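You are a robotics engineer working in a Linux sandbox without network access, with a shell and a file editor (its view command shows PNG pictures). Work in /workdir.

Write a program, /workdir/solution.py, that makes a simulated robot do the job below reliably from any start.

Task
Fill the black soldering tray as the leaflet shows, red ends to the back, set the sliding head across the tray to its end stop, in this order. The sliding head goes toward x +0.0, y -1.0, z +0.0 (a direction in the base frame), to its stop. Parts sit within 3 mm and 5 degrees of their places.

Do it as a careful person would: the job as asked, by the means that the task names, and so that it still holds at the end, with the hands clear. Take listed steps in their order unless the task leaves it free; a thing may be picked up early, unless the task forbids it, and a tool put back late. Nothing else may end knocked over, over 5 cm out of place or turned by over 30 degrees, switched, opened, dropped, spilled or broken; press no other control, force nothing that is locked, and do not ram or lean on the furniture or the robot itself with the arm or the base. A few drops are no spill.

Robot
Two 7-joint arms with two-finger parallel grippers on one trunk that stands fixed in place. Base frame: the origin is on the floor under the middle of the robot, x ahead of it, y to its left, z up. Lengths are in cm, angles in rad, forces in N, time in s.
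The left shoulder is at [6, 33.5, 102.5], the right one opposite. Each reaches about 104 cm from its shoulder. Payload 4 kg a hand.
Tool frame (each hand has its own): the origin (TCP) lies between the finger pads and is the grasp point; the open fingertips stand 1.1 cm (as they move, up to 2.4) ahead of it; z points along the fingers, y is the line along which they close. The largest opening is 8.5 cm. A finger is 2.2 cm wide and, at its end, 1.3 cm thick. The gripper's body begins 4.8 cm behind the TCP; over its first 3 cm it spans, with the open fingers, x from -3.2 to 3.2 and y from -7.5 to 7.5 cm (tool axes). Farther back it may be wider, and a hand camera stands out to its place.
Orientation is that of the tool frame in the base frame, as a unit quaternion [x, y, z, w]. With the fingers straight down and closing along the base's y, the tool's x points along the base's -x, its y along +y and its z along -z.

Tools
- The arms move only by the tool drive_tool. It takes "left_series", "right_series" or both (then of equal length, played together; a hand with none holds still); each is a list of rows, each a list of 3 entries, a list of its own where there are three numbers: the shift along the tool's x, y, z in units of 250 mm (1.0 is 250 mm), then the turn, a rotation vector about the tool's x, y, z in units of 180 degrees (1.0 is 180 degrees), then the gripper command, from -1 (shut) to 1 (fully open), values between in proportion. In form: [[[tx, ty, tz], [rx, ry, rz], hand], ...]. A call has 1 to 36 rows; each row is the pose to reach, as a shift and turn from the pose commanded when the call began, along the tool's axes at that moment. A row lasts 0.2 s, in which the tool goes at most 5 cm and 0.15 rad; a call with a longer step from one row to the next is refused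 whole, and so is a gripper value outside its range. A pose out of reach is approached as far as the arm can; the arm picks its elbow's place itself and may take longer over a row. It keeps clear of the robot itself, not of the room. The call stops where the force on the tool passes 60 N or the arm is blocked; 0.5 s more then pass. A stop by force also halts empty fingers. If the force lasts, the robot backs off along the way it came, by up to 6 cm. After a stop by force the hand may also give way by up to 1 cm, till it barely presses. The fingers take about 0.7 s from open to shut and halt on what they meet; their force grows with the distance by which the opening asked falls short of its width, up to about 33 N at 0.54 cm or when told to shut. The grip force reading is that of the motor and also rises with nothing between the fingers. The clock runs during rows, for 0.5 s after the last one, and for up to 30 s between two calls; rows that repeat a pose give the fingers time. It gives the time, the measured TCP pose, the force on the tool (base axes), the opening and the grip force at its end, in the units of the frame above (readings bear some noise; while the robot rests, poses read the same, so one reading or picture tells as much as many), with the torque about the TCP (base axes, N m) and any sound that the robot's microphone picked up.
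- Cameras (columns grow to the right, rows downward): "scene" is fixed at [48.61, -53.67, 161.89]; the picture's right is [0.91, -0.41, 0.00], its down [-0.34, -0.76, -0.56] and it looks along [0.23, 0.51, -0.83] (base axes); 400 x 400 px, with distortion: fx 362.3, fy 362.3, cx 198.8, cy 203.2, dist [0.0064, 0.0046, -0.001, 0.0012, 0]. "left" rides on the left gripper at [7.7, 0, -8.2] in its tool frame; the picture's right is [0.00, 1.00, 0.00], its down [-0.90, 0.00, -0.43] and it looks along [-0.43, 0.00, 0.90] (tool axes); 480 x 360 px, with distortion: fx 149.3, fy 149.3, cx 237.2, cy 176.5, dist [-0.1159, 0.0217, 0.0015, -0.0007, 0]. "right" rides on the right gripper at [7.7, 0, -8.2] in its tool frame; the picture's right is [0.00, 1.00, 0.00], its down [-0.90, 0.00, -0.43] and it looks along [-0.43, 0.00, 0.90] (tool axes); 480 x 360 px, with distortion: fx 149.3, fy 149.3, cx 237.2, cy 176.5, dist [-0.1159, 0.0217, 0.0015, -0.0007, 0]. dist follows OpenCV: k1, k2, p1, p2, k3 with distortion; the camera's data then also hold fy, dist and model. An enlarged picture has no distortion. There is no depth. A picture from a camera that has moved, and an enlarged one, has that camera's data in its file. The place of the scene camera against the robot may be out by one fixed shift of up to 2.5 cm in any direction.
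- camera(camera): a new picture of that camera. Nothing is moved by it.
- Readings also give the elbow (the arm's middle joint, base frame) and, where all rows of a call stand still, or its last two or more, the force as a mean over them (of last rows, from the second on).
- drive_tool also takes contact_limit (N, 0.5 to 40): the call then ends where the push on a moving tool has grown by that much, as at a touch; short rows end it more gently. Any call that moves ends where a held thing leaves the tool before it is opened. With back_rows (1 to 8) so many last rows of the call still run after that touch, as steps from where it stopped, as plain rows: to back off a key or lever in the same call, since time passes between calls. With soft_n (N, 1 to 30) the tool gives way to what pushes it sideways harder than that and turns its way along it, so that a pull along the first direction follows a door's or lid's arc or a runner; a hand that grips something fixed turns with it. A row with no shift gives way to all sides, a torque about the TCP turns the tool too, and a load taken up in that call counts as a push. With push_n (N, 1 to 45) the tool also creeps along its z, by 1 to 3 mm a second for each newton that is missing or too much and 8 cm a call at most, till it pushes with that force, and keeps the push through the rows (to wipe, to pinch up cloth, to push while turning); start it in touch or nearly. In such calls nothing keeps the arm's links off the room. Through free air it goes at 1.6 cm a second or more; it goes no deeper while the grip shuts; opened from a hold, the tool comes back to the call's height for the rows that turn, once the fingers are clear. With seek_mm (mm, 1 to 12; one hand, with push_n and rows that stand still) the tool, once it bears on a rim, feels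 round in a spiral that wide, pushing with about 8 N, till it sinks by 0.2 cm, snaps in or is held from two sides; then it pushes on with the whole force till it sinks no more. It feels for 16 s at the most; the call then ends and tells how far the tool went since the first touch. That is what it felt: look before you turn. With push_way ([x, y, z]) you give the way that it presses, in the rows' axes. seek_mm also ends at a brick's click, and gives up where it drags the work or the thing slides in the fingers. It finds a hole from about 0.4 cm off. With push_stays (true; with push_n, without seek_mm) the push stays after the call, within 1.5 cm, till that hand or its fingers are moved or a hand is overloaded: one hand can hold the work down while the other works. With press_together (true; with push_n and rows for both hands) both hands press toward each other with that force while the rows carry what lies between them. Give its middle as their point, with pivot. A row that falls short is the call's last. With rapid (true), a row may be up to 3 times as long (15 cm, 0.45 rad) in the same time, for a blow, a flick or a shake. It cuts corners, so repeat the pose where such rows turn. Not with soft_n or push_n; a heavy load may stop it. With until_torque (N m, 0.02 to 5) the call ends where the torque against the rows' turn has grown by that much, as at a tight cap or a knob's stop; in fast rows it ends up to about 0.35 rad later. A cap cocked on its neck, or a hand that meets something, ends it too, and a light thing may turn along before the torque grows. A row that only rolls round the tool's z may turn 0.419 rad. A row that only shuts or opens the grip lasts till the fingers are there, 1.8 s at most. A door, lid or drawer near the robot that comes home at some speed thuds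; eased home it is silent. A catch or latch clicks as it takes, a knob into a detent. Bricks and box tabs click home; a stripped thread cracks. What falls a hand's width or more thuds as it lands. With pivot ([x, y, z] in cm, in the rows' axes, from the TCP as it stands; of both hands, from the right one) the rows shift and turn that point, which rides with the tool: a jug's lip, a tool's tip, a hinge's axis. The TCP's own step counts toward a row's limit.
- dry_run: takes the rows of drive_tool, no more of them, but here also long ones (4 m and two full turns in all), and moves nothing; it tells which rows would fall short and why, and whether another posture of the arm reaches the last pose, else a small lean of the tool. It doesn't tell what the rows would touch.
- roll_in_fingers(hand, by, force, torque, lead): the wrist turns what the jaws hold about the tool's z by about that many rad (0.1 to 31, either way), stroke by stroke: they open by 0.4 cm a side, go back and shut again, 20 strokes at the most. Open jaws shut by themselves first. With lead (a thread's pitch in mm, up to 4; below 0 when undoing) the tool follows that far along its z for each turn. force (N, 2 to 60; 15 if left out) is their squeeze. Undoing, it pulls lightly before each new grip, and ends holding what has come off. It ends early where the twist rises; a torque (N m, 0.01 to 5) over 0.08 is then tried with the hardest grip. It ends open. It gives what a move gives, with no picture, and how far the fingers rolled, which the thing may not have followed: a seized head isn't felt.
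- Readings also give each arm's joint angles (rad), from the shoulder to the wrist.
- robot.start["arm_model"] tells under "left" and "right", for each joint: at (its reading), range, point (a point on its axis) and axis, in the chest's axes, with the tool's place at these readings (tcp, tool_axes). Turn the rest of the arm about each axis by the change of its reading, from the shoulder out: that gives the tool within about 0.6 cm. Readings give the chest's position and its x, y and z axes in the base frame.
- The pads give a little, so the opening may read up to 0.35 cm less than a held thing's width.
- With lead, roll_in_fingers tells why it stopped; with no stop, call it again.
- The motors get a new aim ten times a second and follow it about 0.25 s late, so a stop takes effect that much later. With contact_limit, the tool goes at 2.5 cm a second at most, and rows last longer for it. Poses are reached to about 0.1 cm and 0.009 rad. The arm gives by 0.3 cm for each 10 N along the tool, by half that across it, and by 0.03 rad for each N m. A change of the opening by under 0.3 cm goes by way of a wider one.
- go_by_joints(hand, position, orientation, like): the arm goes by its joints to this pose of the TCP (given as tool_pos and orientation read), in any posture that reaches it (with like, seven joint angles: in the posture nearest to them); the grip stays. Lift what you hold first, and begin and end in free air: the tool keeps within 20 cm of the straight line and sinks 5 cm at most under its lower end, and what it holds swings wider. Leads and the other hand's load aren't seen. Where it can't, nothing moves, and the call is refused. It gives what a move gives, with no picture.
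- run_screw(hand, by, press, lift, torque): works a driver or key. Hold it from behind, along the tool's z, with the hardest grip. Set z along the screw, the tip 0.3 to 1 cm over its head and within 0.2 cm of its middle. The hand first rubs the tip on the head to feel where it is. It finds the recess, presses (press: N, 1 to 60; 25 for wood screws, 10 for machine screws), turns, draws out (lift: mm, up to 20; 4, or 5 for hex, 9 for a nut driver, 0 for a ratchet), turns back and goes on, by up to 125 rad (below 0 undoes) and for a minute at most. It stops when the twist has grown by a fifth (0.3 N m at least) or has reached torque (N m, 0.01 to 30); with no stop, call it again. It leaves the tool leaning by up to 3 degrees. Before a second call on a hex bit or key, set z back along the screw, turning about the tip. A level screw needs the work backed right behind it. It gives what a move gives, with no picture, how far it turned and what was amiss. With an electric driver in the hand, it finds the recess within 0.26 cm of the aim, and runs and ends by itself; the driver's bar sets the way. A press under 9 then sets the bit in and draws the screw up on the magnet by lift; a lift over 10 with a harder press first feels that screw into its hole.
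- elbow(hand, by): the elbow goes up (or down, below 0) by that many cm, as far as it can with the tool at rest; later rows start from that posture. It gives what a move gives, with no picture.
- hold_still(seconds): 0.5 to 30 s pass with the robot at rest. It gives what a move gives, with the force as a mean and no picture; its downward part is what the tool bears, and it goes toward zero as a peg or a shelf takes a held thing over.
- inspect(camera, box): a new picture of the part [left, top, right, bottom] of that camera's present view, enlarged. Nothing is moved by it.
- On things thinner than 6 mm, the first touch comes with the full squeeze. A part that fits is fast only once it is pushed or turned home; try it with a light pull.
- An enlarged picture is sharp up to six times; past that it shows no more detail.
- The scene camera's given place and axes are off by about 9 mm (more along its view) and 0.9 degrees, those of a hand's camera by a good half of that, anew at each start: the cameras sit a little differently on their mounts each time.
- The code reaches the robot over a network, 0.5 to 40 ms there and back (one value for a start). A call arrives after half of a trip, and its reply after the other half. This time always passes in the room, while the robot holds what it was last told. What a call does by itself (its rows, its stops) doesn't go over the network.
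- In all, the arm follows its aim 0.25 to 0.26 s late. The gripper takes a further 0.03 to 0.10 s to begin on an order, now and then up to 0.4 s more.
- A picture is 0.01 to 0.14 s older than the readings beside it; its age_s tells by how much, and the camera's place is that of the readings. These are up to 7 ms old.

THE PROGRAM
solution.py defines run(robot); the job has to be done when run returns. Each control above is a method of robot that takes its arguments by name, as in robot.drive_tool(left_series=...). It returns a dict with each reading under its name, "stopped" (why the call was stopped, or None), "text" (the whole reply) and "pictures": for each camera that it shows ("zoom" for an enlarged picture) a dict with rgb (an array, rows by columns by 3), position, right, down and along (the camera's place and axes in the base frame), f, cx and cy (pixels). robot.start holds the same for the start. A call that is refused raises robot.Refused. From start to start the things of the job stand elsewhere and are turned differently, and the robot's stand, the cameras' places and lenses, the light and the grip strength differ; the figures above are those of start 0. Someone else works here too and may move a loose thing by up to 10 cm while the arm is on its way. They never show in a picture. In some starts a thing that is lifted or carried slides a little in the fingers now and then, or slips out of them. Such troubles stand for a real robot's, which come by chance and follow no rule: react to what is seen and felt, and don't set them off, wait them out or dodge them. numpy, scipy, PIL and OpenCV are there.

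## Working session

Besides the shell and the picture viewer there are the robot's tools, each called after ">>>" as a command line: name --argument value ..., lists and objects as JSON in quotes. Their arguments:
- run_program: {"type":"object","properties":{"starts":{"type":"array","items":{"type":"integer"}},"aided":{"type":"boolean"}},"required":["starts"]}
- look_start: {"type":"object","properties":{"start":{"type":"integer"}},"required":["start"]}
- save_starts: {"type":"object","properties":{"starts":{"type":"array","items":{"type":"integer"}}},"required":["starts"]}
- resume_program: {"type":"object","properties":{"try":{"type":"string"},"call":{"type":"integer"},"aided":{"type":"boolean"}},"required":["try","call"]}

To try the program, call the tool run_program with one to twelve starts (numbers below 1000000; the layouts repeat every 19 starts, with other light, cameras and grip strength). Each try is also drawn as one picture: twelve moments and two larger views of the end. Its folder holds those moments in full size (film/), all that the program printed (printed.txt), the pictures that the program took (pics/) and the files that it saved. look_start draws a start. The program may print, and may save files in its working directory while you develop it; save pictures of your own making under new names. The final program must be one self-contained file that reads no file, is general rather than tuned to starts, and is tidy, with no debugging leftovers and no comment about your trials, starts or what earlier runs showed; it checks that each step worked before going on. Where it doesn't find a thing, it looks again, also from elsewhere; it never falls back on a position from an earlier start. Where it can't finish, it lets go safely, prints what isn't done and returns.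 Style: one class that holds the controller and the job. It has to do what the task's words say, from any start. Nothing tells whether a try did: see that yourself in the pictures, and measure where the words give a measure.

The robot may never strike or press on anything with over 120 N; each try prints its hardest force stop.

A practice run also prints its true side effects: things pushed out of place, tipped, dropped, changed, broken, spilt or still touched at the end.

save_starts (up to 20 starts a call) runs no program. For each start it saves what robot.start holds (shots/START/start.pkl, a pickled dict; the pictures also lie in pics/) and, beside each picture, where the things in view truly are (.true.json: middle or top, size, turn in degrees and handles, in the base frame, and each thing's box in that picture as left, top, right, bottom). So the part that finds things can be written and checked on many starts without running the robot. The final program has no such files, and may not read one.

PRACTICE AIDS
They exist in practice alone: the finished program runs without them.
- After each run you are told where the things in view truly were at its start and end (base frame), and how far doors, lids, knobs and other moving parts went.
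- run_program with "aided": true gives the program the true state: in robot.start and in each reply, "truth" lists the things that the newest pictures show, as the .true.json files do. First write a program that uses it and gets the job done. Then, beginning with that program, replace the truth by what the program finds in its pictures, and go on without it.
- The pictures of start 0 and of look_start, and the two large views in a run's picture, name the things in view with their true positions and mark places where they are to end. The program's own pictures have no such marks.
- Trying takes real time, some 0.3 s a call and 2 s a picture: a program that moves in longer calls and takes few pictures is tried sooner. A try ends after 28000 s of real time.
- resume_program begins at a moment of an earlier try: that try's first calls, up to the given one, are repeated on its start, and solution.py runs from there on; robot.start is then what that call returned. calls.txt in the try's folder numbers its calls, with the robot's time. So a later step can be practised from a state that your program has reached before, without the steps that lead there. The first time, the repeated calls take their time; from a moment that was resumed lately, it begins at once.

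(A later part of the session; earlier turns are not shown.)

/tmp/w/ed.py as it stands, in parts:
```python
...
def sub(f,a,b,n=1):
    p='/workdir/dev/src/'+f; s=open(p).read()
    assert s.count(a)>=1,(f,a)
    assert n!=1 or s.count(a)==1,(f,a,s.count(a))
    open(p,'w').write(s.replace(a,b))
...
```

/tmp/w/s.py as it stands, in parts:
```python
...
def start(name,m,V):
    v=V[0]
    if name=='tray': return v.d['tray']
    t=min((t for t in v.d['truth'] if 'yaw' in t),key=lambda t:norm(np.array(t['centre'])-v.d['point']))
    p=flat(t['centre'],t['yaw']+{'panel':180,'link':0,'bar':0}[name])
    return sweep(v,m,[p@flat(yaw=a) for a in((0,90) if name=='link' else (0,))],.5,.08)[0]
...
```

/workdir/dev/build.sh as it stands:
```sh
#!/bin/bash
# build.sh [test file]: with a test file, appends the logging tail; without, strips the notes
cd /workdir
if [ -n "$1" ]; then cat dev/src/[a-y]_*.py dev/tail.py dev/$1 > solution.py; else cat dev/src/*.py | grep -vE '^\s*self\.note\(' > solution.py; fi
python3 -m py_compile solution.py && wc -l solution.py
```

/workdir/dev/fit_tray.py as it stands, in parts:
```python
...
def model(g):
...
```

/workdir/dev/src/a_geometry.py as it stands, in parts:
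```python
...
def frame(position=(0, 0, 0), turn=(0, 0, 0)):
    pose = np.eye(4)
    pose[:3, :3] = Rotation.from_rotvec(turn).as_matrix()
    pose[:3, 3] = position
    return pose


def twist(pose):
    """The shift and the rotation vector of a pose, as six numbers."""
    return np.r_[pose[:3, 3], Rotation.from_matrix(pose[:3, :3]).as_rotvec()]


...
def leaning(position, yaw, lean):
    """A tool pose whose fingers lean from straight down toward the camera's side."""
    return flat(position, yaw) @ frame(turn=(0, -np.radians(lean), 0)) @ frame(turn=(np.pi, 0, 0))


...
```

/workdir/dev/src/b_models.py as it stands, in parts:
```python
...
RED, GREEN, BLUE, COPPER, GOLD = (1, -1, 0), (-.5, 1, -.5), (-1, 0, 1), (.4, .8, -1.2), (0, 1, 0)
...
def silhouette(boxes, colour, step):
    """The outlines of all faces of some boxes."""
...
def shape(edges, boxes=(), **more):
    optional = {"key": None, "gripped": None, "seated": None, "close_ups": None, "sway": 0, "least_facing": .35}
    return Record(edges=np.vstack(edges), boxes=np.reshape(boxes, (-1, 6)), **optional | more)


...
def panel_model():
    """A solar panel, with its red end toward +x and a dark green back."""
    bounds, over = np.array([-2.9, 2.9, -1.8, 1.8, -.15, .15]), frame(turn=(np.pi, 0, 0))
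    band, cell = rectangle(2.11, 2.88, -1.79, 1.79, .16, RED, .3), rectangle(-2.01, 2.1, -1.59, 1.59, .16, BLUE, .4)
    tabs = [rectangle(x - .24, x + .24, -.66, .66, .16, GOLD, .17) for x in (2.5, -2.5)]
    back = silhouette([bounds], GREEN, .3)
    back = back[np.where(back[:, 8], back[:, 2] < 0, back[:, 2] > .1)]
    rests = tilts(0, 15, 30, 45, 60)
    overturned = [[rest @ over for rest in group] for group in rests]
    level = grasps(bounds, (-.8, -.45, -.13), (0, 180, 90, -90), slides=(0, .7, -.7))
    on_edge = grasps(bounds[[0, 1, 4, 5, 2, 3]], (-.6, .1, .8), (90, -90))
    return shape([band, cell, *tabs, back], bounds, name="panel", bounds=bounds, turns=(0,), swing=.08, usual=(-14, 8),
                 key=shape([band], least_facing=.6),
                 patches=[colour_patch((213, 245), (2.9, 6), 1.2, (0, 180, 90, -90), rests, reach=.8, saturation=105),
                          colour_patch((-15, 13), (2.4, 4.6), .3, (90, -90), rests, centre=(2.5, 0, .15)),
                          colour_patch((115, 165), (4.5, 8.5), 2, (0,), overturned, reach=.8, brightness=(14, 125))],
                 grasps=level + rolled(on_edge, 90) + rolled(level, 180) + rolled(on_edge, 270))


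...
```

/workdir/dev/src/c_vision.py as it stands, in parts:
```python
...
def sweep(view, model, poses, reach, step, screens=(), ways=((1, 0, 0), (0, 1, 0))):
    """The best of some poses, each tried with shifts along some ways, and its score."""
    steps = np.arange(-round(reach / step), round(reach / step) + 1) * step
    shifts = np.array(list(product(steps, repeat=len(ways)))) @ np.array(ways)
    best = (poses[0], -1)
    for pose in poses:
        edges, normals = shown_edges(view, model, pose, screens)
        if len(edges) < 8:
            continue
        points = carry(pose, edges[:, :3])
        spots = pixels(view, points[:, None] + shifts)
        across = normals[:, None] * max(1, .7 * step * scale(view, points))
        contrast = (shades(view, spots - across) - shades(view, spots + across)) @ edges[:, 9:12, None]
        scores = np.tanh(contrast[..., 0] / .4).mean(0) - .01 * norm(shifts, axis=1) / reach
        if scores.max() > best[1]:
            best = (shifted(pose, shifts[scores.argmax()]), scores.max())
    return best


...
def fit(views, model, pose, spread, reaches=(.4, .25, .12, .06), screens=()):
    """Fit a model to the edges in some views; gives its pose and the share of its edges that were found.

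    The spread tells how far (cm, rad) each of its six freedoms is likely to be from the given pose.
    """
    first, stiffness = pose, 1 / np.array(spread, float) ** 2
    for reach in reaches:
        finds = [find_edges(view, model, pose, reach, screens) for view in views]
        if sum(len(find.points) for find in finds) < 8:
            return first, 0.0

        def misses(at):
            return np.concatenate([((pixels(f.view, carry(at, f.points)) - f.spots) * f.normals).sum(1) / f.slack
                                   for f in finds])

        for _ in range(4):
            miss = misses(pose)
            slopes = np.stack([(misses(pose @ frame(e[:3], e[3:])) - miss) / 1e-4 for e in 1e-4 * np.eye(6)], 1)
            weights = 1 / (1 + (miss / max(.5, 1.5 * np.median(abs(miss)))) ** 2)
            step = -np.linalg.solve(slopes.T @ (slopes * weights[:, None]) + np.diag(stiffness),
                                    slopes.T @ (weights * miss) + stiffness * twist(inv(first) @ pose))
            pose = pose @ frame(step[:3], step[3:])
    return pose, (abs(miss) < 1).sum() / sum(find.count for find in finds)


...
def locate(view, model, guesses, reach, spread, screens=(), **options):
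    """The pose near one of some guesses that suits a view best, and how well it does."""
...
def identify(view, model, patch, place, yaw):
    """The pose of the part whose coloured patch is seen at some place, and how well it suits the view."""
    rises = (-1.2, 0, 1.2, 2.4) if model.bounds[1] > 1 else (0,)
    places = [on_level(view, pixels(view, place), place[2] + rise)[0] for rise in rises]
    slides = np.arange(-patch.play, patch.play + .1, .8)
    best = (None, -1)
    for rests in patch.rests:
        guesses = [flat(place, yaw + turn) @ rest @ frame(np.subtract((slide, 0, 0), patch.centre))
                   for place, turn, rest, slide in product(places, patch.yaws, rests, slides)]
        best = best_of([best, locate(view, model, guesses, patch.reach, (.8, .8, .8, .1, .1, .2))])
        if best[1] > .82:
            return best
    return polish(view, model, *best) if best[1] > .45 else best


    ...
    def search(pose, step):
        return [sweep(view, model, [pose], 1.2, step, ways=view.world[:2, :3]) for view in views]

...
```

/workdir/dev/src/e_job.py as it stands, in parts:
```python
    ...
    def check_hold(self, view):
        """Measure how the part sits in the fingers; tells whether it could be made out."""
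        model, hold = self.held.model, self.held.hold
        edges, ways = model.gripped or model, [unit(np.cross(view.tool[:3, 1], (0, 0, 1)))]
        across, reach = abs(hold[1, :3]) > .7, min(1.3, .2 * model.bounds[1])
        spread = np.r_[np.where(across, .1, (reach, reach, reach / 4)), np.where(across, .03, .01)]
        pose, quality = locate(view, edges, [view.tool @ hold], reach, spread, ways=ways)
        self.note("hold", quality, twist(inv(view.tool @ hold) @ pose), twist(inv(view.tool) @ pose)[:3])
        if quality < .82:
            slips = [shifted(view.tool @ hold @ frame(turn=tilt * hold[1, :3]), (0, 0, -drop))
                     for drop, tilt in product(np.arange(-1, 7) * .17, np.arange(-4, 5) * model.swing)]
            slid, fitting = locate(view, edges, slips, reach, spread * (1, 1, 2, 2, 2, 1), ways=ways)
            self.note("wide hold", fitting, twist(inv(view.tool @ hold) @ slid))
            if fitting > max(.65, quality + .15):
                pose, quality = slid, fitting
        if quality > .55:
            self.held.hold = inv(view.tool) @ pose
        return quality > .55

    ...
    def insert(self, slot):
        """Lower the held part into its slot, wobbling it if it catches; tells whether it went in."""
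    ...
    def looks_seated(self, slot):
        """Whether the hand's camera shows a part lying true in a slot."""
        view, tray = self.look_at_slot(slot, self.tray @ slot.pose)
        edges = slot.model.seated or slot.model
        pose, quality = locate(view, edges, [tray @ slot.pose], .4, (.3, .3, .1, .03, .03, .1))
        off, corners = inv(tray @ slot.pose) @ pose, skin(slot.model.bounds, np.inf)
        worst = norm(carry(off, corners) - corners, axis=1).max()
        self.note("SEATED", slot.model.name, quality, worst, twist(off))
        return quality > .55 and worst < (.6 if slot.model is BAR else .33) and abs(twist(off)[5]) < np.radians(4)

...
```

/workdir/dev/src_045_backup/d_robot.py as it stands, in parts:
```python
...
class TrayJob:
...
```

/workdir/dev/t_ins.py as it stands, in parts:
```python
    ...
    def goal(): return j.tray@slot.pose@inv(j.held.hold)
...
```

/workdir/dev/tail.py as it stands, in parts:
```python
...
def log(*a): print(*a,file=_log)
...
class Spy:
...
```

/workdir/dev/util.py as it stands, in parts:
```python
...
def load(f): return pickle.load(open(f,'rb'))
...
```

```bash
cd /workdir; sed -n '92,101p;118,126p;186,240p' runs/047_start22/log.txt | cut -c1-220
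```

```text
# room now 1.151 stretch 35.619
  [60] t=114.1 drive l n=18 p=[54.0, 8.3, 76.96] F=[0.3, -0.2, 0.0] w=4.83 g=0.0 q=[1.3, 1.0, 0.7, 2.2, -0.3, -0.5, -0.7] {'contact_limit': 4, 'soft_n': 30} 
# approach left -0.009
  [61] t=115.2 drive l n=1 p=[53.96, 8.27, 76.99] F=[-0.8, 0.1, 0.3] w=3.57 g=23.8 q=[1.3, 1.0, 0.7, 2.2, -0.3, -0.5, -0.7]  
  [62] t=117.6 drive l n=9 p=[53.96, 8.38, 81.25] F=[-0.2, -0.1, -0.6] w=3.57 g=24.1 q=[1.3, 0.9, 0.8, 2.2, -0.3, -0.4, -0.7] {'contact_limit': 12, 'soft_n': 30} 
  [63] t=125.7 drive l n=36 p=[57.57, 4.41, 82.65] F=[0.0, 0.3, -0.9] w=3.57 g=23.8 q=[1.5, 1.4, 1.4, 2.1, 0.9, -0.7, 1.1]  
  [64] t=127.7 drive l n=7 p=[67.69, 4.25, 82.69] F=[0.1, -0.1, -0.4] w=3.57 g=23.6 q=[1.3, 1.4, 1.4, 1.8, 1.0, -0.7, 1.0]  
  [65] t=128.7 drive l n=1 p=[67.7, 4.25, 82.66] F=[1.0, 0.1, -0.3] w=4.88 g=0.1 q=[1.3, 1.4, 1.4, 1.8, 1.0, -0.7, 1.0]  
  [66] t=129.8 drive l n=1 p=[67.7, 4.25, 82.66] F=[0.6, -0.3, 0.9] w=8.49 g=0.1 q=[1.3, 1.4, 1.4, 1.8, 1.0, -0.7, 1.0]  
  [67] t=130.9 drive l n=3 p=[67.45, 4.32, 86.66] F=[0.5, -0.3, -0.2] w=8.49 g=0.0 q=[1.3, 1.3, 1.4, 1.8, 1.1, -0.7, 1.0]  
  [79] t=165.8 drive r n=1 p=[73.45, -10.16, 82.74] F=[0.1, -0.1, 0.6] w=8.51 g=0.0 q=[0.7, 1.0, 0.2, 1.4, 1.1, 0.6, 1.2]  
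  [80] t=167.0 drive r n=3 p=[73.37, -10.29, 86.71] F=[0.1, -0.4, -0.2] w=8.51 g=0.1 q=[0.7, 0.9, 0.2, 1.4, 1.0, 0.7, 1.3]  
  [81] look 35 go right [70.5 -2.  76.3] r=20.0
# TRUTH [([74.3, -9.0, 77.9], 79)]
# FILL 0 panel call 81 t 167.0
  [82] t=174.8 drive r n=36 p=[46.2, -34.9, 104.93] F=[0.3, 0.5, -0.1] w=8.51 g=0.0 q=[0.2, 0.1, 0.3, 1.8, -0.0, 1.1, 0.1]  
  [83] t=175.9 drive r n=3 p=[46.12, -35.15, 105.14] F=[1.4, 0.0, 0.0] w=8.51 g=0.0 q=[0.2, 0.1, 0.3, 1.8, -0.0, 1.1, 0.1]  
  [84] t=178.9 drive l n=12 p=[51.51, 5.9, 92.93] F=[-1.0, -0.5, -0.3] w=8.49 g=0.0 q=[1.4, 1.2, 1.9, 1.8, 1.8, -1.5, -2.7]  
  [85] look 36 survey left [56.6  6.  74. ] r=16.7
# sight 0.945 [ 0.121  0.022  0.051 -0.003  0.002  0.003]
# room now 1.076 stretch 44.907
  [133] t=253.3 drive l n=18 p=[54.23, 21.69, 77.18] F=[0.1, 0.7, 0.2] w=4.78 g=0.0 q=[1.0, 1.4, 1.6, 1.9, 1.6, -1.4, -2.4] {'contact_limit': 4, 'soft_n': 30} 
# approach left -0.004
  [134] t=254.4 drive l n=1 p=[54.22, 21.69, 77.18] F=[-1.2, 0.0, 0.3] w=3.59 g=23.2 q=[1.0, 1.4, 1.6, 1.9, 1.6, -1.4, -2.4]  
  [135] t=256.8 drive l n=9 p=[54.1, 21.7, 81.41] F=[-0.4, 0.3, 0.6] w=3.59 g=24.2 q=[1.0, 1.3, 1.6, 1.9, 1.7, -1.4, -2.4] {'contact_limit': 12, 'soft_n': 30} 
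  [136] t=259.5 drive l n=10 p=[73.16, 7.25, 81.84] F=[0.2, -0.2, -0.1] w=3.59 g=23.6 q=[0.8, 1.4, 1.6, 0.8, 1.7, -1.5, -3.1]  
  [137] t=260.4 drive l n=2 p=[73.28, 7.26, 80.99] F=[-0.6, 0.1, -1.5] w=3.59 g=23.6 q=[0.8, 1.4, 1.6, 0.9, 1.7, -1.5, -3.1] {'contact_limit': 4, 'soft_n': 30} 
  [138] look 60 look_at_slot left [73.7  7.3 78.4] r=5.6
   truth panel [73.5, 7.3, 79.4] 180.0 1
# local tray 0.952 [ 0.183 -0.031  0.154 -0.     0.     0.003]
# hold 0.973 [ 0.    -0.    -0.018  0.001 -0.014  0.002] [-0.003  0.     1.708]
  [139] t=261.6 drive l n=20 p=[73.39, 7.13, 80.59] F=[0.3, 0.7, 0.1] w=3.59 g=23.4 q=[0.8, 1.4, 1.5, 0.8, 1.7, -1.5, -3.1] {'contact_limit': 5, 'soft_n': 30} 
     TEXT left hand out of reach, approached as far as the arm can: row 2 (row 2: joint 7 at its end (1 is at the shoulder); short by 0.2 cm and 0.0 rad)
  [140] t=262.3 drive l n=19 p=[73.4, 7.16, 80.59] F=[0.2, 0.5, -0.6] w=3.59 g=23.5 q=[0.8, 1.4, 1.5, 0.8, 1.7, -1.5, -3.1] {'contact_limit': 5, 'soft_n': 30} 
     TEXT left hand out of reach, approached as far as the arm can: row 1 (row 1: joint 7 at its end (1 is at the shoulder); short by 0.3 cm and 0.0 rad)
# INSERT panel wobble 0.0 left 2.842
  [141] t=263.0 drive l n=2 p=[73.38, 7.15, 80.57] F=[0.4, 0.3, -0.4] w=3.59 g=24.0 q=[0.8, 1.4, 1.6, 0.8, 1.7, -1.5, -3.1] {'contact_limit': 12, 'soft_n': 30} 
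     TEXT left hand out of reach, approached as far as the arm can: row 1 (row 1: joint 7 at its end (1 is at the shoulder); short by 0.3 cm and 0.0 rad)
  [142] t=263.8 drive l n=1 p=[73.39, 7.15, 80.6] F=[0.6, 0.2, 0.2] w=3.59 g=23.6 q=[0.8, 1.4, 1.6, 0.8, 1.7, -1.5, -3.1] {'contact_limit': 4, 'soft_n': 30} 
     TEXT left hand out of reach, approached as far as the arm can: row 1 (row 1: joint 7 at its end (1 is at the shoulder); short by 0.3 cm and 0.017 rad)
  [143] look 61 look_at_slot left [73.7  7.2 78.3] r=5.6
   truth panel [73.6, 7.2, 78.9] 180.0 0
# local tray 0.925 [ 0.029  0.072  0.424 -0.     0.     0.003]
# hold 0.973 [ 0.003  0.001  0.007  0.001 -0.002  0.   ] [ 0.002 -0.     1.702]
  [144] t=264.7 drive l n=24 p=[73.39, 7.15, 80.59] F=[-0.8, 0.3, 0.7] w=3.59 g=24.1 q=[0.8, 1.4, 1.6, 0.8, 1.7, -1.5, -3.1] {'contact_limit': 8, 'soft_n': 30} 
     TEXT left hand out of reach, approached as far as the arm can: row 1 (row 1: joint 7 at its end (1 is at the shoulder); short by 0.3 cm and 0.0 rad)
  [145] t=265.4 drive l n=23 p=[73.39, 7.15, 80.59] F=[0.5, 0.3, 0.4] w=3.59 g=23.8 q=[0.8, 1.4, 1.6, 0.8, 1.7, -1.5, -3.1] {'contact_limit': 8, 'soft_n': 30} 
     TEXT left hand out of reach, approached as far as the arm can: row 1 (row 1: joint 7 at its end (1 is at the shoulder); short by 0.4 cm and 0.017 rad)
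# INSERT panel wobble 0.1 left 2.577
  [146] t=266.2 drive l n=2 p=[73.39, 7.15, 80.59] F=[0.4, 0.6, -0.5] w=3.59 g=24.2 q=[0.8, 1.4, 1.6, 0.8, 1.7, -1.5, -3.1] {'contact_limit': 12, 'soft_n': 30} 
     TEXT left hand out of reach, approached as far as the arm can: row 1 (row 1: joint 7 at its end (1 is at the shoulder); short by 0.5 cm and 0.0 rad)
  [147] t=266.9 drive l n=2 p=[73.39, 7.15, 80.59] F=[0.7, -0.1, -0.2] w=3.59 g=24.2 q=[0.8, 1.4, 1.6, 0.8, 1.7, -1.5, -3.1] {'contact_limit': 4, 'soft_n': 30} 
     TEXT left hand out of reach, approached as far as the arm can: row 1 (row 1: joint 7 at its end (1 is at the shoulder); short by 0.3 cm and 0.0 rad)
  [148] look 62 look_at_slot left [73.7  7.2 78.2] r=5.6
   truth panel [73.6, 7.2, 78.9] 180.0 0
# local tray 0.951 [ 0.03   0.046  0.339 -0.     0.     0.003]
# hold 0.973 [ 0.001 -0.     0.004  0.001 -0.001  0.   ] [0.004 0.    1.698]
  [149] t=267.8 drive l n=24 p=[73.39, 7.15, 80.59] F=[0.3, 0.3, 0.3] w=3.59 g=23.6 q=[0.8, 1.4, 1.6, 0.8, 1.7, -1.5, -3.1] {'contact_limit': 8, 'soft_n': 30} 
     TEXT left hand out of reach, approached as far as the arm can: row 1 (row 1: joint 7 at its end (1 is at the shoulder); short by 0.3 cm and 0.0 rad)
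# INSERT panel wobble 0.15 left 2.666
  [150] t=268.6 drive l n=2 p=[73.39, 7.15, 80.59] F=[1.2, 0.7, 0.6] w=3.59 g=23.9 q=[0.8, 1.4, 1.6, 0.8, 1.7, -1.5, -3.1] {'contact_limit': 12, 'soft_n': 30} 
     TEXT left hand out of reach, approached as far as the arm can: row 1 (row 1: joint 7 at its end (1 is at the shoulder); short by 0.4 cm and 0.0 rad)
  [151] t=269.3 drive l n=2 p=[73.39, 7.15, 80.59] F=[0.3, 0.5, 0.0] w=3.59 g=24.1 q=[0.8, 1.4, 1.6, 0.8, 1.7, -1.5, -3.1] {'contact_limit': 4, 'soft_n': 30} 
     TEXT left hand out of reach, approached as far as the arm can: row 1 (row 1: joint 7 at its end (1 is at the shoulder); short by 0.3 cm and 0.0 rad)
  [152] look 63 look_at_slot left [73.7  7.2 78.2] r=5.6
   truth panel [73.6, 7.2, 78.9] 180.0 0
# local tray 0.938 [ 0.029  0.044  0.338 -0.     0.     0.003]
# hold 0.973 [-0.     0.    -0.001  0.001  0.    -0.   ] [ 0.003 -0.     1.699]
  [153] t=270.3 drive l n=24 p=[73.39, 7.15, 80.59] F=[0.6, 1.0, 0.2] w=3.59 g=24.1 q=[0.8, 1.4, 1.6, 0.8, 1.7, -1.5, -3.1] {'contact_limit': 8, 'soft_n': 30} 
     TEXT left hand out of reach, approached as far as the arm can: row 1 (row 1: joint 7 at its end (1 is at the shoulder); short by 0.3 cm and 0.0 rad)
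# INSERT panel wobble 0.1 left 2.667
  [154] t=271.0 drive l n=2 p=[73.39, 7.15, 80.59] F=[0.1, 0.1, 0.3] w=3.59 g=23.9 q=[0.8, 1.4, 1.6, 0.8, 1.7, -1.5, -3.1] {'contact_limit': 12, 'soft_n': 30} 
     TEXT left hand out of reach, approached as far as the arm can: row 1 (row 1: joint 7 at its end (1 is at the shoulder); short by 0.4 cm and 0.0 rad)
# ASIDE [54.874  8.293 76.224] tilt 0.435 att [-0. -9.  1.]
```

```bash
cd /workdir; cat /tmp/w/v1.py; python3 /tmp/w/v1.py 047_start22:35,60,61,86,88,87
```

```text
exec(open('/workdir/dev/lib.py').read())
ims=[]
for a in sys.argv[1:]:
    run,ks=a.split(':')
    for k in ks.split(','):
        d=load(f'/workdir/runs/{run}/v{int(k):03d}.pkl'); im=d['pic']['rgb'].copy()
        s=480/im.shape[1]; im=cv2.resize(im,None,fx=s,fy=s,interpolation=cv2.INTER_AREA)
        cv2.putText(im,f'{run} {k} {d["who"]}',(4,14),0,.45,(255,255,0)); ims.append(im)
show('/tmp/w/a.png',tile(ims,3))
```

View /tmp/w/a.png

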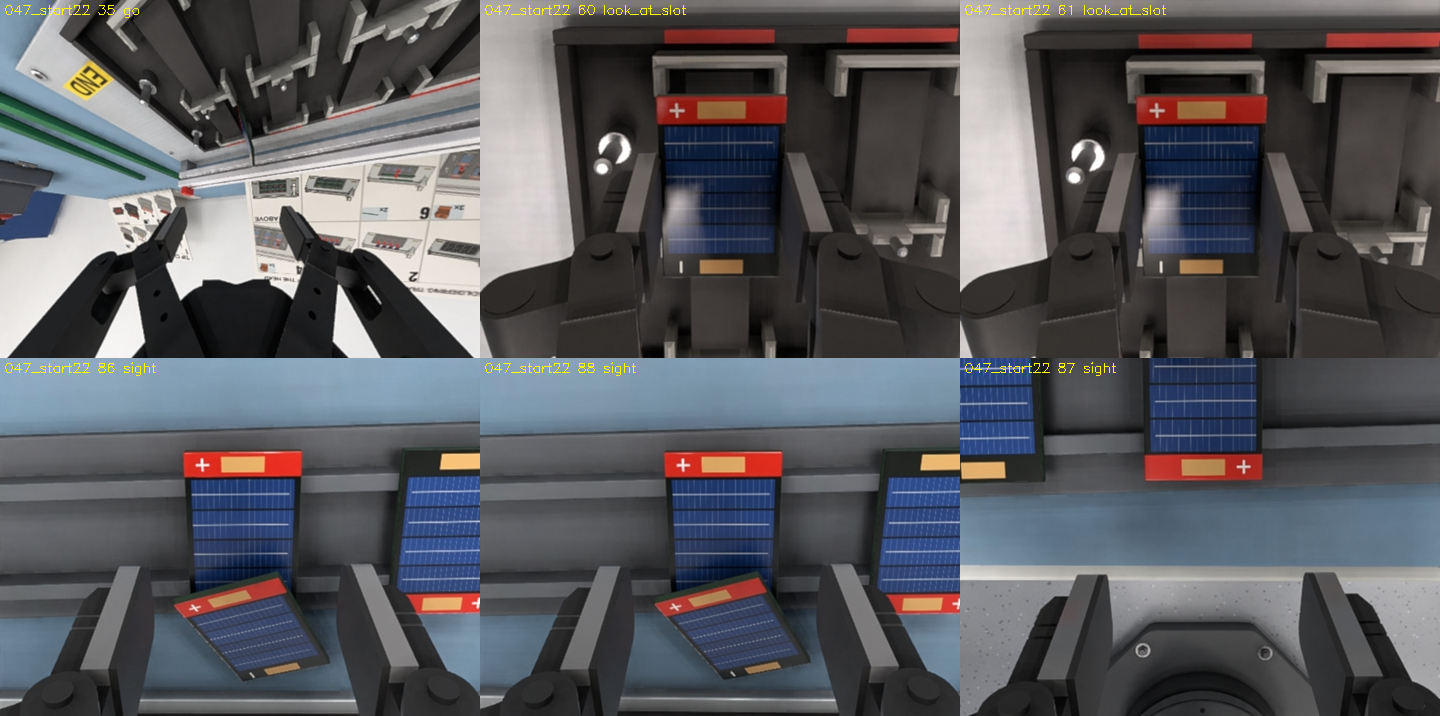

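```bash
cd /workdir; cat > dev/t_x.py <<'E'
def run(robot):
    spy=Spy(robot)
    hand='right'
    def go(goal,like):
        try:
            r=spy.go_by_joints(hand=hand,position=goal[:3,3].tolist(),like=like,orientation=Rotation.from_matrix(goal[:3,:3]).as_quat().tolist())
            print('ok',r['time'],r[hand+'_tool_pos'],r[hand+'_joint angles'],r[hand+'_elbow'],r[hand+'_gripper_width'],r['stopped']); return True
        except robot.Refused as e: print('refused',e); return False
    print(robot.start[hand+'_joint angles'],robot.start[hand+'_elbow'])
    P=TrayJob.POSTURE
    for pos,lean,q6 in (((70,-35,126),73,.1),((62,-35,118),50,.5),((70,-35,135),90,0),((60,-35,125),40,.5)):
        if go(leaning(pos,0,lean),P[:5]+[q6,P[6]]): break
    go(leaning((46,-35,105),0,10),P)
E
dev/build.sh t_x.py
```

```text
1629 solution.py
```

>>> resume_program --try "047_start23" --call 178 --aided true

```text
start 23: the program ran to its end; ended at 434 s after 4 calls; force stops 1, the hardest at 79 N; side effects: st panel7 is still touched; picture: runs/048_start23/film.png
truly, at the start (base frame, cm): red-ended solar panel middle [54.5, 27.0, 75.5], turned -178.0 degrees; red-ended solar panel middle [54.7, 20.3, 75.5], turned -176.0 degrees; red-ended solar panel middle [54.9, 13.6, 75.5], turned 3.0 degrees; red-ended solar panel middle [55.1, 6.9, 75.5], turned -179.0 degrees; red-ended solar panel middle [55.3, 0.2, 75.5], turned 1.0 degrees; red-ended solar panel middle [55.5, -6.5, 75.5], turned -178.0 degrees; red-ended solar panel middle [55.7, -13.2, 75.5], turned 180.0 degrees; red-ended solar panel middle [56.0, -19.9, 75.5], turned 2.0 degrees; copper link middle [66.4, 29.6, 74.7], turned 8.0 degrees; copper link middle [61.3, 33.0, 74.7],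 turned 11.0 degrees; copper link middle [85.9, 31.7, 74.7], turned -33.0 degrees; copper link middle [90.4, 29.6, 74.7], turned 17.0 degrees; hold-down bar middle [68.9, -28.8, 74.6], turned 6.0 degrees; hold-down bar middle [72.7, -39.9, 74.6], turned -6.0 degrees; sliding head middle [76.1, 21.0, 85.6], slid to 0.0 (shut 0.0, open 41.0); red test lead middle [59.5, 47.8, 74.3]
truly, at the end (base frame, cm): red-ended solar panel middle [54.5, 27.0, 75.5], turned -178.0 degrees; red-ended solar panel middle [54.7, 20.3, 75.5], turned -176.0 degrees; red-ended solar panel middle [54.9, 13.6, 75.5], turned 3.0 degrees; red-ended solar panel middle [69.9, 10.0, 76.5], turned -156.0 degrees; red-ended solar panel middle [55.3, 0.2, 75.5], turned 1.0 degrees; red-ended solar panel middle [66.3, -20.5, 74.7], turned 142.0 degrees; red-ended solar panel middle [55.7, -13.2, 75.5], turned 180.0 degrees; red-ended solar panel middle [46.6, -35.0, 103.0], turned 180.0 degrees; copper link middle [66.4, 29.6, 74.7], turned 8.0 degrees; copper link middle [61.3, 33.0, 74.7], turned 11.0 degrees; copper link middle [85.9, 31.7, 74.7], turned -33.0 degrees; copper link middle [90.4, 29.6, 74.7], turned 17.0 degrees; hold-down bar middle [68.9, -28.8, 74.6], turned 6.0 degrees; hold-down bar middle [72.7, -39.9, 74.6], turned -6.0 degrees; sliding head middle [76.1, 19.4, 85.6], slid to 1.58 (shut 0.0, open 41.0); new brush middle [62.5, -48.0, 76.3], turned -90.0 degrees
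truly, parts that move: sliding head slides from 0 (shut) to 410 (open) mm: 0 at the start, 0 to 15.8 on the way, 15.8 at the end
[0.941, 0.857, 2.047, 1.784, 2.222, -1.693, -2.056] [26.2, -7.87, 129.6]
refused it found no way there; nothing moved
refused it found no way there; nothing moved
ok 429.4 [69.91, -35.15, 135.01] [0.063, 0.07, 0.143, 1.801, 0.281, -0.305, -0.278] [9.35, -33.34, 144.47] 3.59 None
ok 434.2 [46.02, -35.08, 104.96] [-0.108, 0.108, -0.049, 1.745, -0.009, 1.114, 0.059] [10.7, -34.03, 144.25] 3.59 None
```

```bash
cd /workdir; grep -n -i 'force' runs/047_start23/log.txt | head; grep -n -i 'force\|stop' runs/048_start23/calls.txt | head; tail -5 runs/048_start23/calls.txt | cut -c1-200; sed -n '109,120p;153,166p' runs/047_start23/log.txt | cut -c1-200
```

```text
161:  [103] t=265.4 drive l n=27 p=[64.09, 35.1, 78.56] F=[0.2, -0.3, 0.6] w=5.81 g=23.8 q=[0.9, 1.1, 0.8, 1.7, 0.3, 0.4, -1.8] {'contact_limit': 3, 'soft_n': 30} stopped in row 23 (left hand): the force on the tool changed by as much as was asked; the commanded 
162:  [104] t=266.5 drive l n=7 p=[64.1, 35.12, 78.55] F=[0.8, 1.0, 1.0] w=5.81 g=23.7 q=[0.9, 1.1, 0.8, 1.7, 0.3, 0.4, -1.8] {'contact_limit': 3, 'soft_n': 30} stopped in row 4 (left hand): the force on the tool changed by as much as was asked; the commanded p
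176 411.9 s drive_tool
177 414.4 s drive_tool
178 418.7 s drive_tool
179 429.4 s go_by_joints
180 434.2 s go_by_joints
# sight 1.0 [-0.251 -0.027  0.08   0.003  0.    -0.002]
# room now 1.128 stretch 36.535
  [73] t=153.0 drive r n=18 p=[54.51, -6.53, 76.88] F=[-0.4, -0.1, -0.3] w=4.79 g=0.1 q=[1.4, 1.2, 0.9, 2.2, 0.1, -0.5, -1.2] {'contact_limit': 4, 'soft_n': 30} 
# approach left -0.012
  [74] t=153.9 drive r n=1 p=[54.53, -6.52, 76.92] F=[0.3, 0.4, 0.6] w=3.6 g=24.1 q=[1.4, 1.2, 0.9, 2.2, 0.1, -0.5, -1.2]  
  [75] t=156.2 drive r n=9 p=[54.55, -6.47, 81.23] F=[0.2, -1.3, 0.2] w=3.6 g=24.0 q=[1.4, 1.0, 0.9, 2.2, 0.2, -0.4, -1.2] {'contact_limit': 12, 'soft_n': 30} 
  [76] t=166.4 drive r n=36 p=[68.08, -21.41, 80.55] F=[-0.5, -0.2, -0.4] w=0.0 g=19.4 q=[1.2, 1.5, 1.4, 1.5, 2.4, -0.8, -1.0]  stopped in row 36 (right hand): the held thing left the tool; the comman
     TEXT stopped in row 36 (right hand): the held thing left the tool; the commanded pose is now the measured one
# MISHAP a part slipped out of the fingers
  [77] look 36 go right [70.6 -2.  76.3] r=20.0
# TRUTH [([68.8, 4.7, 76.4], 135), ([66.7, -20.6, 74.7], 180)]
# FILL 0 panel call 77 t 166.4
# sight 0.756 [ 0.015 -0.017  0.05  -0.009  0.004  0.004]
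# room now 0.775 stretch 67.823
  [99] t=250.1 drive l n=18 p=[68.83, 6.38, 78.77] F=[0.1, -0.8, 0.4] w=7.03 g=0.0 q=[0.4, 1.1, 0.2, 0.8, -0.3, 1.2, -1.8] {'contact_limit': 4, 'soft_n': 30} 
# approach left -0.008
  [100] t=251.7 drive l n=1 p=[68.83, 6.38, 78.79] F=[-0.1, 0.3, 0.5] w=5.81 g=23.3 q=[0.4, 1.1, 0.2, 0.8, -0.3, 1.2, -1.8]  
  [101] t=254.0 drive l n=9 p=[68.81, 6.55, 83.02] F=[0.5, 0.1, 0.3] w=5.81 g=24.0 q=[0.4, 1.1, 0.2, 0.8, -0.3, 1.3, -1.8] {'contact_limit': 12, 'soft_n': 30} 
# ASIDE [64.546 36.022 75.724] tilt 80.007 att [ 43. -25.  60.]
  [102] t=260.4 drive l n=24 p=[64.09, 34.91, 82.71] F=[-0.4, -0.7, 0.7] w=5.81 g=23.8 q=[0.9, 1.0, 0.8, 1.7, 0.4, 0.5, -1.8]  
  [103] t=265.4 drive l n=27 p=[64.09, 35.1, 78.56] F=[0.2, -0.3, 0.6] w=5.81 g=23.8 q=[0.9, 1.1, 0.8, 1.7, 0.3, 0.4, -1.8] {'contact_limit': 3, 'soft_n': 30} stopped in row 23 (left hand): the force 
  [104] t=266.5 drive l n=7 p=[64.1, 35.12, 78.55] F=[0.8, 1.0, 1.0] w=5.81 g=23.7 q=[0.9, 1.1, 0.8, 1.7, 0.3, 0.4, -1.8] {'contact_limit': 3, 'soft_n': 30} stopped in row 4 (left hand): the force on 
  [105] t=267.6 drive l n=1 p=[64.1, 35.12, 78.55] F=[0.0, 0.3, -0.4] w=6.34 g=0.1 q=[0.9, 1.1, 0.8, 1.7, 0.3, 0.4, -1.8]  
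  [106] t=269.7 drive l n=8 p=[64.1, 35.06, 82.32] F=[-0.7, 1.1, -0.7] w=6.34 g=0.0 q=[0.9, 1.1, 0.8, 1.7, 0.4, 0.5, -1.8] {'contact_limit': 12, 'soft_n': 30} 
  [107] t=274.8 drive l n=22 p=[65.42, 32.92, 92.86] F=[-0.1, 0.6, 0.5] w=8.51 g=0.0 q=[-0.1, 0.6, -0.2, 1.6, 0.2, 0.7, -0.1]  
  [108] look 46 survey left [70.5 33.  73.9] r=16.7
```

```bash
cd /workdir; cat > /tmp/w/q1.py <<'E'
import re,glob,numpy as np
np.set_printoptions(suppress=True,precision=2,linewidth=170)
rows=[]
for f in sorted(glob.glob('/workdir/runs/0[34]*/log.txt')):
    for l in open(f):
        m=re.search(r'(drive|go_by) (\w) n=\d+ p=(\[.*?\]).* q=(\[.*?\])',l)
        if m: rows.append((f.split('/')[3],m[2],eval(m[3]),eval(m[4])))
Q=np.array([r[3] for r in rows]); print(len(Q))
for run in sorted({r[0] for r in rows}):
    q=np.array([r[3] for r in rows if r[0]==run]); 
    if abs(q[:,4]).max()>1.2: print(run,'q5',q[:,4].min(),q[:,4].max(),'q6',q[:,5].min(),'n>1.6',(abs(q[:,4])>1.6).sum())
seen=set()
for r in rows:
    if abs(r[3][4])>1.6 and r[2][2]>100 and tuple(r[3]) not in seen: seen.add(tuple(r[3])); print(r)
E
python3 /tmp/w/q1.py; python3 -c "
import pickle,glob
f=sorted(glob.glob('/workdir/shots/*/start.pkl'))[0]; d=pickle.load(open(f,'rb')); print(d['arm_model']['right'])"
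```

```text
19457
039_start3 q5 -1.3 0.7 q6 0.2 n>1.6 0
039_start6 q5 -1.3 0.6 q6 0.2 n>1.6 0
045_start27 q5 -0.2 1.9 q6 -0.0 n>1.6 4
045_start31 q5 -3.0 0.9 q6 -2.0 n>1.6 8
047_start21 q5 -0.2 2.3 q6 -1.8 n>1.6 10
047_start22 q5 -0.7 2.3 q6 -1.7 n>1.6 36
047_start23 q5 -0.3 2.4 q6 -1.8 n>1.6 54
('045_start31', 'l', [45.9, 34.96, 104.8], [-0.8, 0.2, -0.9, 1.7, -3.0, -1.1, 3.0])
('045_start31', 'l', [45.91, 34.96, 104.94], [-1.1, 0.4, -1.4, 1.7, -2.7, -1.2, 2.7])
('045_start31', 'l', [46.02, 35.01, 105.06], [-1.1, 0.5, -1.5, 1.7, -2.6, -1.3, 2.6])
('045_start31', 'l', [45.86, 34.77, 104.95], [-0.9, 1.2, -2.2, 1.7, -2.1, -1.8, 2.8])
('047_start21', 'l', [48.06, 32.4, 103.32], [1.1, 0.7, 1.9, 1.8, 2.3, -1.4, -2.0])
('047_start21', 'l', [46.11, 35.06, 105.0], [1.0, 0.7, 1.9, 1.8, 2.3, -1.5, -2.2])
('047_start21', 'l', [46.01, 35.07, 104.88], [1.0, 0.8, 2.0, 1.8, 2.3, -1.6, -2.1])
('047_start22', 'l', [47.82, 32.4, 103.54], [1.1, 0.8, 1.9, 1.8, 2.2, -1.5, -1.9])
('047_start22', 'l', [46.06, 34.77, 105.02], [1.0, 0.8, 2.0, 1.8, 2.2, -1.7, -2.1])
('047_start22', 'l', [46.03, 35.26, 104.92], [0.9, 0.9, 2.0, 1.8, 2.2, -1.7, -2.1])
('047_start22', 'l', [46.15, 35.11, 105.16], [1.0, 1.0, 2.2, 1.8, 2.2, -1.7, -2.3])
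('047_start23', 'l', [47.41, 33.54, 103.87], [1.0, 0.8, 2.0, 1.8, 2.2, -1.6, -2.0])
('047_start23', 'r', [46.06, -35.01, 105.09], [0.9, 0.9, 2.1, 1.8, 2.2, -1.7, -2.1])
('047_start23', 'l', [46.08, 35.01, 105.0], [0.9, 0.9, 2.1, 1.8, 2.2, -1.7, -2.0])
('047_start23', 'l', [45.81, 35.05, 104.9], [0.7, 0.7, 1.7, 1.6, 2.3, -1.8, -2.2])
('047_start23', 'r', [45.69, -34.73, 105.27], [1.0, 0.9, 2.0, 1.8, 2.2, -1.7, -2.1])Traceback (most recent call last):
  File "<string>", line 3, in <module>
    f=sorted(glob.glob('/workdir/shots/*/start.pkl'))[0]; d=pickle.load(open(f,'rb')); print(d['arm_model']['right'])
                                                                                             ~^^^^^^^^^^^^^
KeyError: 'arm_model'
```

```bash
cd /workdir; cat > /tmp/w/q2.py <<'E'
exec(open('/workdir/dev/lib.py').read())
def Rz(a): return frame(turn=(0,0,a))
def Ry(a): return frame(turn=(0,a,0))
def Z(d): return frame((0,0,d))
def fk(q,side):
    T=frame((6,33.5*side,102.5))@Rz(q[0])@Ry(q[1])@Rz(q[2])@Z(42.08)@Ry(q[3])@Rz(q[4])@Z(31.43)@Ry(q[5])@Rz(q[6])@Z(30.95)@Rz(np.pi)
    return T
print(fk([0.063,0.07,0.143,1.801,0.281,-0.305,-0.278],-1)); print(fk([-0.108,0.108,-0.049,1.745,-0.009,1.114,0.059],-1)); print(leaning((46,-35,105),0,10))
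P=np.array(TrayJob.POSTURE)
def ik(goal,like,side):
    r=least_squares(lambda q:np.r_[twist(inv(goal)@fk(q,side))*(1,1,1,30,30,30),.05*(q-like)],like); return r.x,abs(r.fun[:6]).max()
def dev(a,b,side):
    pts=np.array([fk(a+(b-a)*s,side)[:3,3] for s in np.linspace(0,1,40)]); u=pts[-1]-pts[0]
    t=((pts-pts[0])@u/(u@u+1e-9)).clip(0,1); return norm(pts-pts[0]-t[:,None]*u,axis=1).max(), min(pts[0,2],pts[-1,2])-pts[:,2].min()
F=[(1,[-0.8,0.2,-0.9,1.7,-3.0,-1.1,3.0]),(1,[-1.1,0.4,-1.4,1.7,-2.7,-1.2,2.7]),(1,[-0.9,1.2,-2.2,1.7,-2.1,-1.8,2.8]),(1,[1.0,0.7,1.9,1.8,2.3,-1.5,-2.2]),(1,[1.0,1.0,2.2,1.8,2.2,-1.7,-2.3]),(-1,[0.941,0.857,2.047,1.784,2.222,-1.693,-2.056])]
for pos,lean,q6 in (((46,35,105),10,1.1),((70,35,126),73,.1),((62,35,118),50,.5),((70,35,135),90,0),((68,35,145),100,0),((66,35,155),110,0),((60,35,165),120,0),((75,35,140),90,0),((80,35,135),90,0),((72,35,150),100,0)):
    out=[]
    for side,q in F:
        like=P.copy(); like[5]=q6
        g,e=ik(leaning(np.multiply(pos,(1,side,1)),0,lean),like,side); h,_=ik(leaning((46,35*side,105),0,10),P,side)
        out.append(dev(np.array(q),g,side)[0])
    print(pos,lean,np.round(out),g.round(1),np.round(dev(g,h,side)))
E
python3 /tmp/w/q2.py
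```

```text
[[  0.007   0.122   0.993  69.035]
 [  0.001  -0.993   0.122 -23.315]
 [  1.     -0.     -0.007 135.001]
 [  0.      0.      0.      1.   ]]
[[  0.963  -0.211   0.17   45.571]
 [ -0.207  -0.978  -0.04  -39.992]
 [  0.174   0.004  -0.985 105.11 ]
 [  0.      0.      0.      1.   ]]
[[  0.985  -0.      0.174  46.   ]
 [  0.     -1.     -0.    -35.   ]
 [  0.174   0.     -0.985 105.   ]
 [  0.      0.      0.      1.   ]]
(46, 35, 105) 10 [43. 51. 45. 47. 47. 46.] [ 0.2  0.1 -0.2  1.7  0.   1.1 -0.1] [0. 0.]
(70, 35, 126) 73 [25. 41. 41. 42. 44. 41.] [-0.3  0.1  0.3  1.8  0.1 -0.  -0.2] [5. 0.]
(62, 35, 118) 50 [33. 45. 44. 46. 47. 45.] [ 0.2  0.  -0.2  1.7  0.1  0.5 -0.1] [2. 0.]
(70, 35, 135) 90 [21. 38. 39. 39. 42. 40.] [ 0.1  0.1 -0.1  1.8 -0.2 -0.3  0.2] [8. 0.]
(68, 35, 145) 100 [22. 38. 40. 40. 43. 41.] [ 0.2  0.  -0.2  1.7 -0.2 -0.3  0.2] [9. 0.]
(66, 35, 155) 110 [23. 39. 41. 41. 44. 42.] [ 0.2 -0.  -0.2  1.6 -0.1 -0.4  0.1] [11.  0.]
(60, 35, 165) 120 [26. 40. 43. 42. 45. 43.] [ 0.3 -0.1 -0.3  1.5 -0.1 -0.4  0. ] [14.  0.]
(75, 35, 140) 90 [24. 41. 42. 42. 45. 42.] [-0.2  0.2  0.2  1.5 -0.1 -0.1  0.1] [8. 0.]
(80, 35, 135) 90 [22. 41. 42. 42. 45. 42.] [-0.1  0.3  0.1  1.5 -0.1 -0.2  0. ] [7. 0.]
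(72, 35, 150) 100 [24. 41. 42. 43. 46. 43.] [-0.1  0.1  0.   1.5 -0.2 -0.2  0.2] [10.  0.]
```

```bash
cd /workdir; cat > /tmp/w/q3.py <<'E'
exec(open('/workdir/dev/lib.py').read())
def Rz(a): return frame(turn=(0,0,a))
def Ry(a): return frame(turn=(0,a,0))
def fk(q,side,s,o):
    return frame((6,33.5*side,102.5))@Rz(s[0]*q[0])@frame((0,o[0],0))@Ry(q[1])@Rz(s[1]*q[2])@frame((0,o[1],42.08))@Ry(q[3])@Rz(s[2]*q[4])@frame((0,o[2],31.43))@Ry(q[5])@Rz(s[3]*q[6])@frame((0,0,30.95))@Rz(np.pi)
D=[(-1,[0.063,0.07,0.143,1.801,0.281,-0.305,-0.278],leaning((70,-35,135),0,90)),(-1,[-0.108,0.108,-0.049,1.745,-0.009,1.114,0.059],leaning((46,-35,105),0,10)),(-1,[0.941,0.857,2.047,1.784,2.222,-1.693,-2.056],leaning((46,-35,105),0,10)),
(1,[0.0,0.161,-0.41,1.401,0.063,1.592,2.738],frame((41.13,20.75,113.82),(0,np.pi,0))),(-1,[0.567,0.159,-0.094,1.389,0.014,1.595,2.48],frame((36.27,-10.06,113.86),(0,np.pi,0)))]
for side,q,T in D:
    res=[]
    for s in product((1,-1),repeat=4):
        e=twist(inv(T)@fk(q,side,s,(0,0,0))); res.append((norm(e*(1,1,1,30,30,30)),s,e))
    res.sort(key=lambda r:r[0]); print(side,[(round(r[0],1),r[1]) for r in res[:3]],res[0][2])
E
python3 /tmp/w/q3.py
```

```text
-1 [(np.float64(0.7), (1, -1, -1, -1)), (np.float64(3.7), (-1, 1, 1, 1)), (np.float64(7.7), (1, -1, 1, 1))] [ 0.001  0.683 -0.185  0.004 -0.007 -0.   ]
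-1 [(np.float64(0.7), (1, -1, -1, -1)), (np.float64(1.2), (1, -1, 1, -1)), (np.float64(3.6), (1, -1, 1, 1))] [ 0.061  0.64  -0.101  0.003  0.001  0.004]
-1 [(np.float64(2.3), (1, -1, -1, -1)), (np.float64(4.0), (-1, 1, 1, 1)), (np.float64(65.1), (1, -1, -1, 1))] [-1.86   0.282 -1.233  0.003  0.006 -0.001]
1 [(np.float64(0.6), (1, 1, 1, 1)), (np.float64(0.6), (-1, 1, 1, 1)), (np.float64(5.1), (1, 1, -1, 1))] [-0.518  0.366  0.046  0.001 -0.     0.   ]
-1 [(np.float64(0.6), (1, -1, -1, -1)), (np.float64(1.0), (1, -1, 1, -1)), (np.float64(8.5), (1, 1, 1, -1))] [-0.149 -0.602  0.023 -0.     0.001  0.002]
```

```bash
cd /workdir; sed -i 's/T=frame((6,33.5\*side,102.5))@Rz(q\[0\])@Ry(q\[1\])@Rz(q\[2\])@Z(42.08)@Ry(q\[3\])@Rz(q\[4\])@Z(31.43)@Ry(q\[5\])@Rz(q\[6\])/T=frame((6,33.5*side,102.5))@Rz(-side*q[0])@Ry(q[1])@Rz(side*q[2])@Z(42.08)@Ry(q[3])@Rz(side*q[4])@Z(31.43)@Ry(q[5])@Rz(side*q[6])/; /^print(fk/d' /tmp/w/q2.py; python3 /tmp/w/q2.py
```

```text
(46, 35, 105) 10 [31. 31. 34. 33. 34. 34.] [ 0.   0.1  0.1  1.7 -0.   1.1  0.1] [0. 0.]
(70, 35, 126) 73 [17. 15. 13. 12. 17. 14.] [-0.3  0.1 -0.3  1.8  0.2 -0.  -0.1] [5. 0.]
(62, 35, 118) 50 [15. 14. 22. 17. 20. 19.] [ 0.   0.   0.1  1.7 -0.1  0.5  0.1] [2. 0.]
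(70, 35, 135) 90 [20. 18. 18. 13. 16. 14.] [ 0.1  0.1  0.1  1.8  0.2 -0.3 -0.2] [8. 0.]
(68, 35, 145) 100 [20. 19. 21. 15. 18. 16.] [ 0.1  0.   0.1  1.7  0.1 -0.3 -0.1] [9. 0.]
(66, 35, 155) 110 [21. 20. 23. 18. 21. 19.] [ 0.1 -0.   0.1  1.6  0.1 -0.4 -0.1] [11.  0.]
(60, 35, 165) 120 [21. 21. 25. 21. 24. 22.] [ 0.1 -0.1  0.1  1.5  0.1 -0.4 -0.1] [14.  0.]
(75, 35, 140) 90 [19. 18. 18. 14. 18. 16.] [-0.1  0.2 -0.   1.5  0.3 -0.1 -0.2] [8. 0.]
(80, 35, 135) 90 [21. 19. 18. 13. 16. 14.] [ 0.   0.3  0.1  1.5  0.2 -0.3 -0.2] [7. 0.]
(72, 35, 150) 100 [20. 19. 22. 17. 20. 18.] [-0.   0.1  0.   1.5  0.3 -0.2 -0.3] [10.  0.]
```

```bash
cd /workdir; cp -r dev/src dev/src_047_backup; cat > /tmp/w/e60.py <<'E'
import sys; sys.path.insert(0,'/tmp/w')
from ed import *
sub('b_models.py','''    optional = {"key": None, "gripped": None, "seated": None, "close_ups": None, "sway": 0, "least_facing": .35}
''','''    optional = {"key": None, "gripped": None, "seated": None, "close_ups": None,
                "sway": 0, "least_facing": .35, "least_shown": 0}
''')
sub('b_models.py','''    back = silhouette([bounds], GREEN, .3)
''','''    front, back = shape([band, cell, *tabs], bounds), silhouette([bounds], GREEN, .17)
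''')
sub('b_models.py','''    return shape([band, cell, *tabs, back], bounds, name="panel", bounds=bounds, turns=(0,), swing=.08, usual=(-14, 8),
                 key=shape([band], least_facing=.6),
''','''    return shape([front.edges, back], bounds, name="panel", bounds=bounds, turns=(0,), swing=.08, usual=(-14, 8),
                 key=shape([band], least_facing=.6), least_shown=90, seated=front, gripped=front,
''')
sub('c_vision.py','''        scores = np.tanh(contrast[..., 0] / .4).mean(0) - .01 * norm(shifts, axis=1) / reach
''','''        scores = np.tanh(contrast[..., 0] / .4).sum(0) / max(len(edges), model.least_shown)
        scores -= .01 * norm(shifts, axis=1) / reach
''')
sub('c_vision.py','''(abs(miss) < 1).sum() / sum(find.count for find in finds)''','''(abs(miss) < 1).sum() / max(sum(find.count for find in finds), model.least_shown)''')
sub('c_vision.py','''    rises = (-1.2, 0, 1.2, 2.4) if model.bounds[1] > 1 else (0,)
''','''    rises = {"panel": (-1.2, 0, 1.2, 2.4), "link": (0,), "bar": (-1.2, 0, 1.2)}[model.name]
''')
sub('e_job.py','edges, ways = model.gripped or model, [','edges, ways = model.gripped, [')
sub('e_job.py','''        edges = slot.model.seated or slot.model
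        pose, quality = locate(view, edges, [tray''','''        pose, quality = locate(view, slot.model.seated, [tray''')
sub('b_models.py','''    optional = {"key": None, "gripped": None, "seated": None, "close_ups": None,
                "sway": 0, "least_facing": .35, "least_shown": 0}
''','''    optional = {"key": None, "close_ups": None, "sway": 0, "least_facing": .35, "least_shown": 0}
''')
E
python3 /tmp/w/e60.py; grep -n "rises" dev/src_045_backup/c_vision.py; time python3 /tmp/w/p6.py -v
```

```text
173:    rises = (-1.2, 0, 1.2) if model.bounds[1] > 1 else (0,)
174:    places = [on_level(view, pixels(view, place), place[2] + rise)[0] for rise in rises]
('21', (80, 10, 76), 20) ooo-(50)-(59)
('21', (72, -22, 75), 0) ooo-(65)
('22', (69, -21, 75), 0) -(38)ooX(62:0.66,5.5,6)o
('23', (79, 8, 76), 160) ...X(52:0.72,2.5,3)X(58:0.71,1.8,4).
('24', (70, 11, 77), 40) oooo-(53)
('25', (69, 9, 77), 10) oo-(40)oo-(54)
('25', (73, 3, 76), 25) ooooo-(60)
('25', (68, -20, 75), 0) -(37)ooo
('26', (75, -11, 76), 175) X(37:0.73,3.2,58)oooo
('27', (80, -2, 76), 15) -(30)-(35)-(40)-(50)-(56)-(61)
('28', (74, 4, 77), 0) ooooo-(62)
('28', (73, 8, 76), 5) ooooo-(64)
{'o': 180, '-': 17, 'X': 4, '.': 15} 1.2138218391509283 8.670933485031128
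real	2m21.014s
user	4m3.317s
sys	0m1.139s
```

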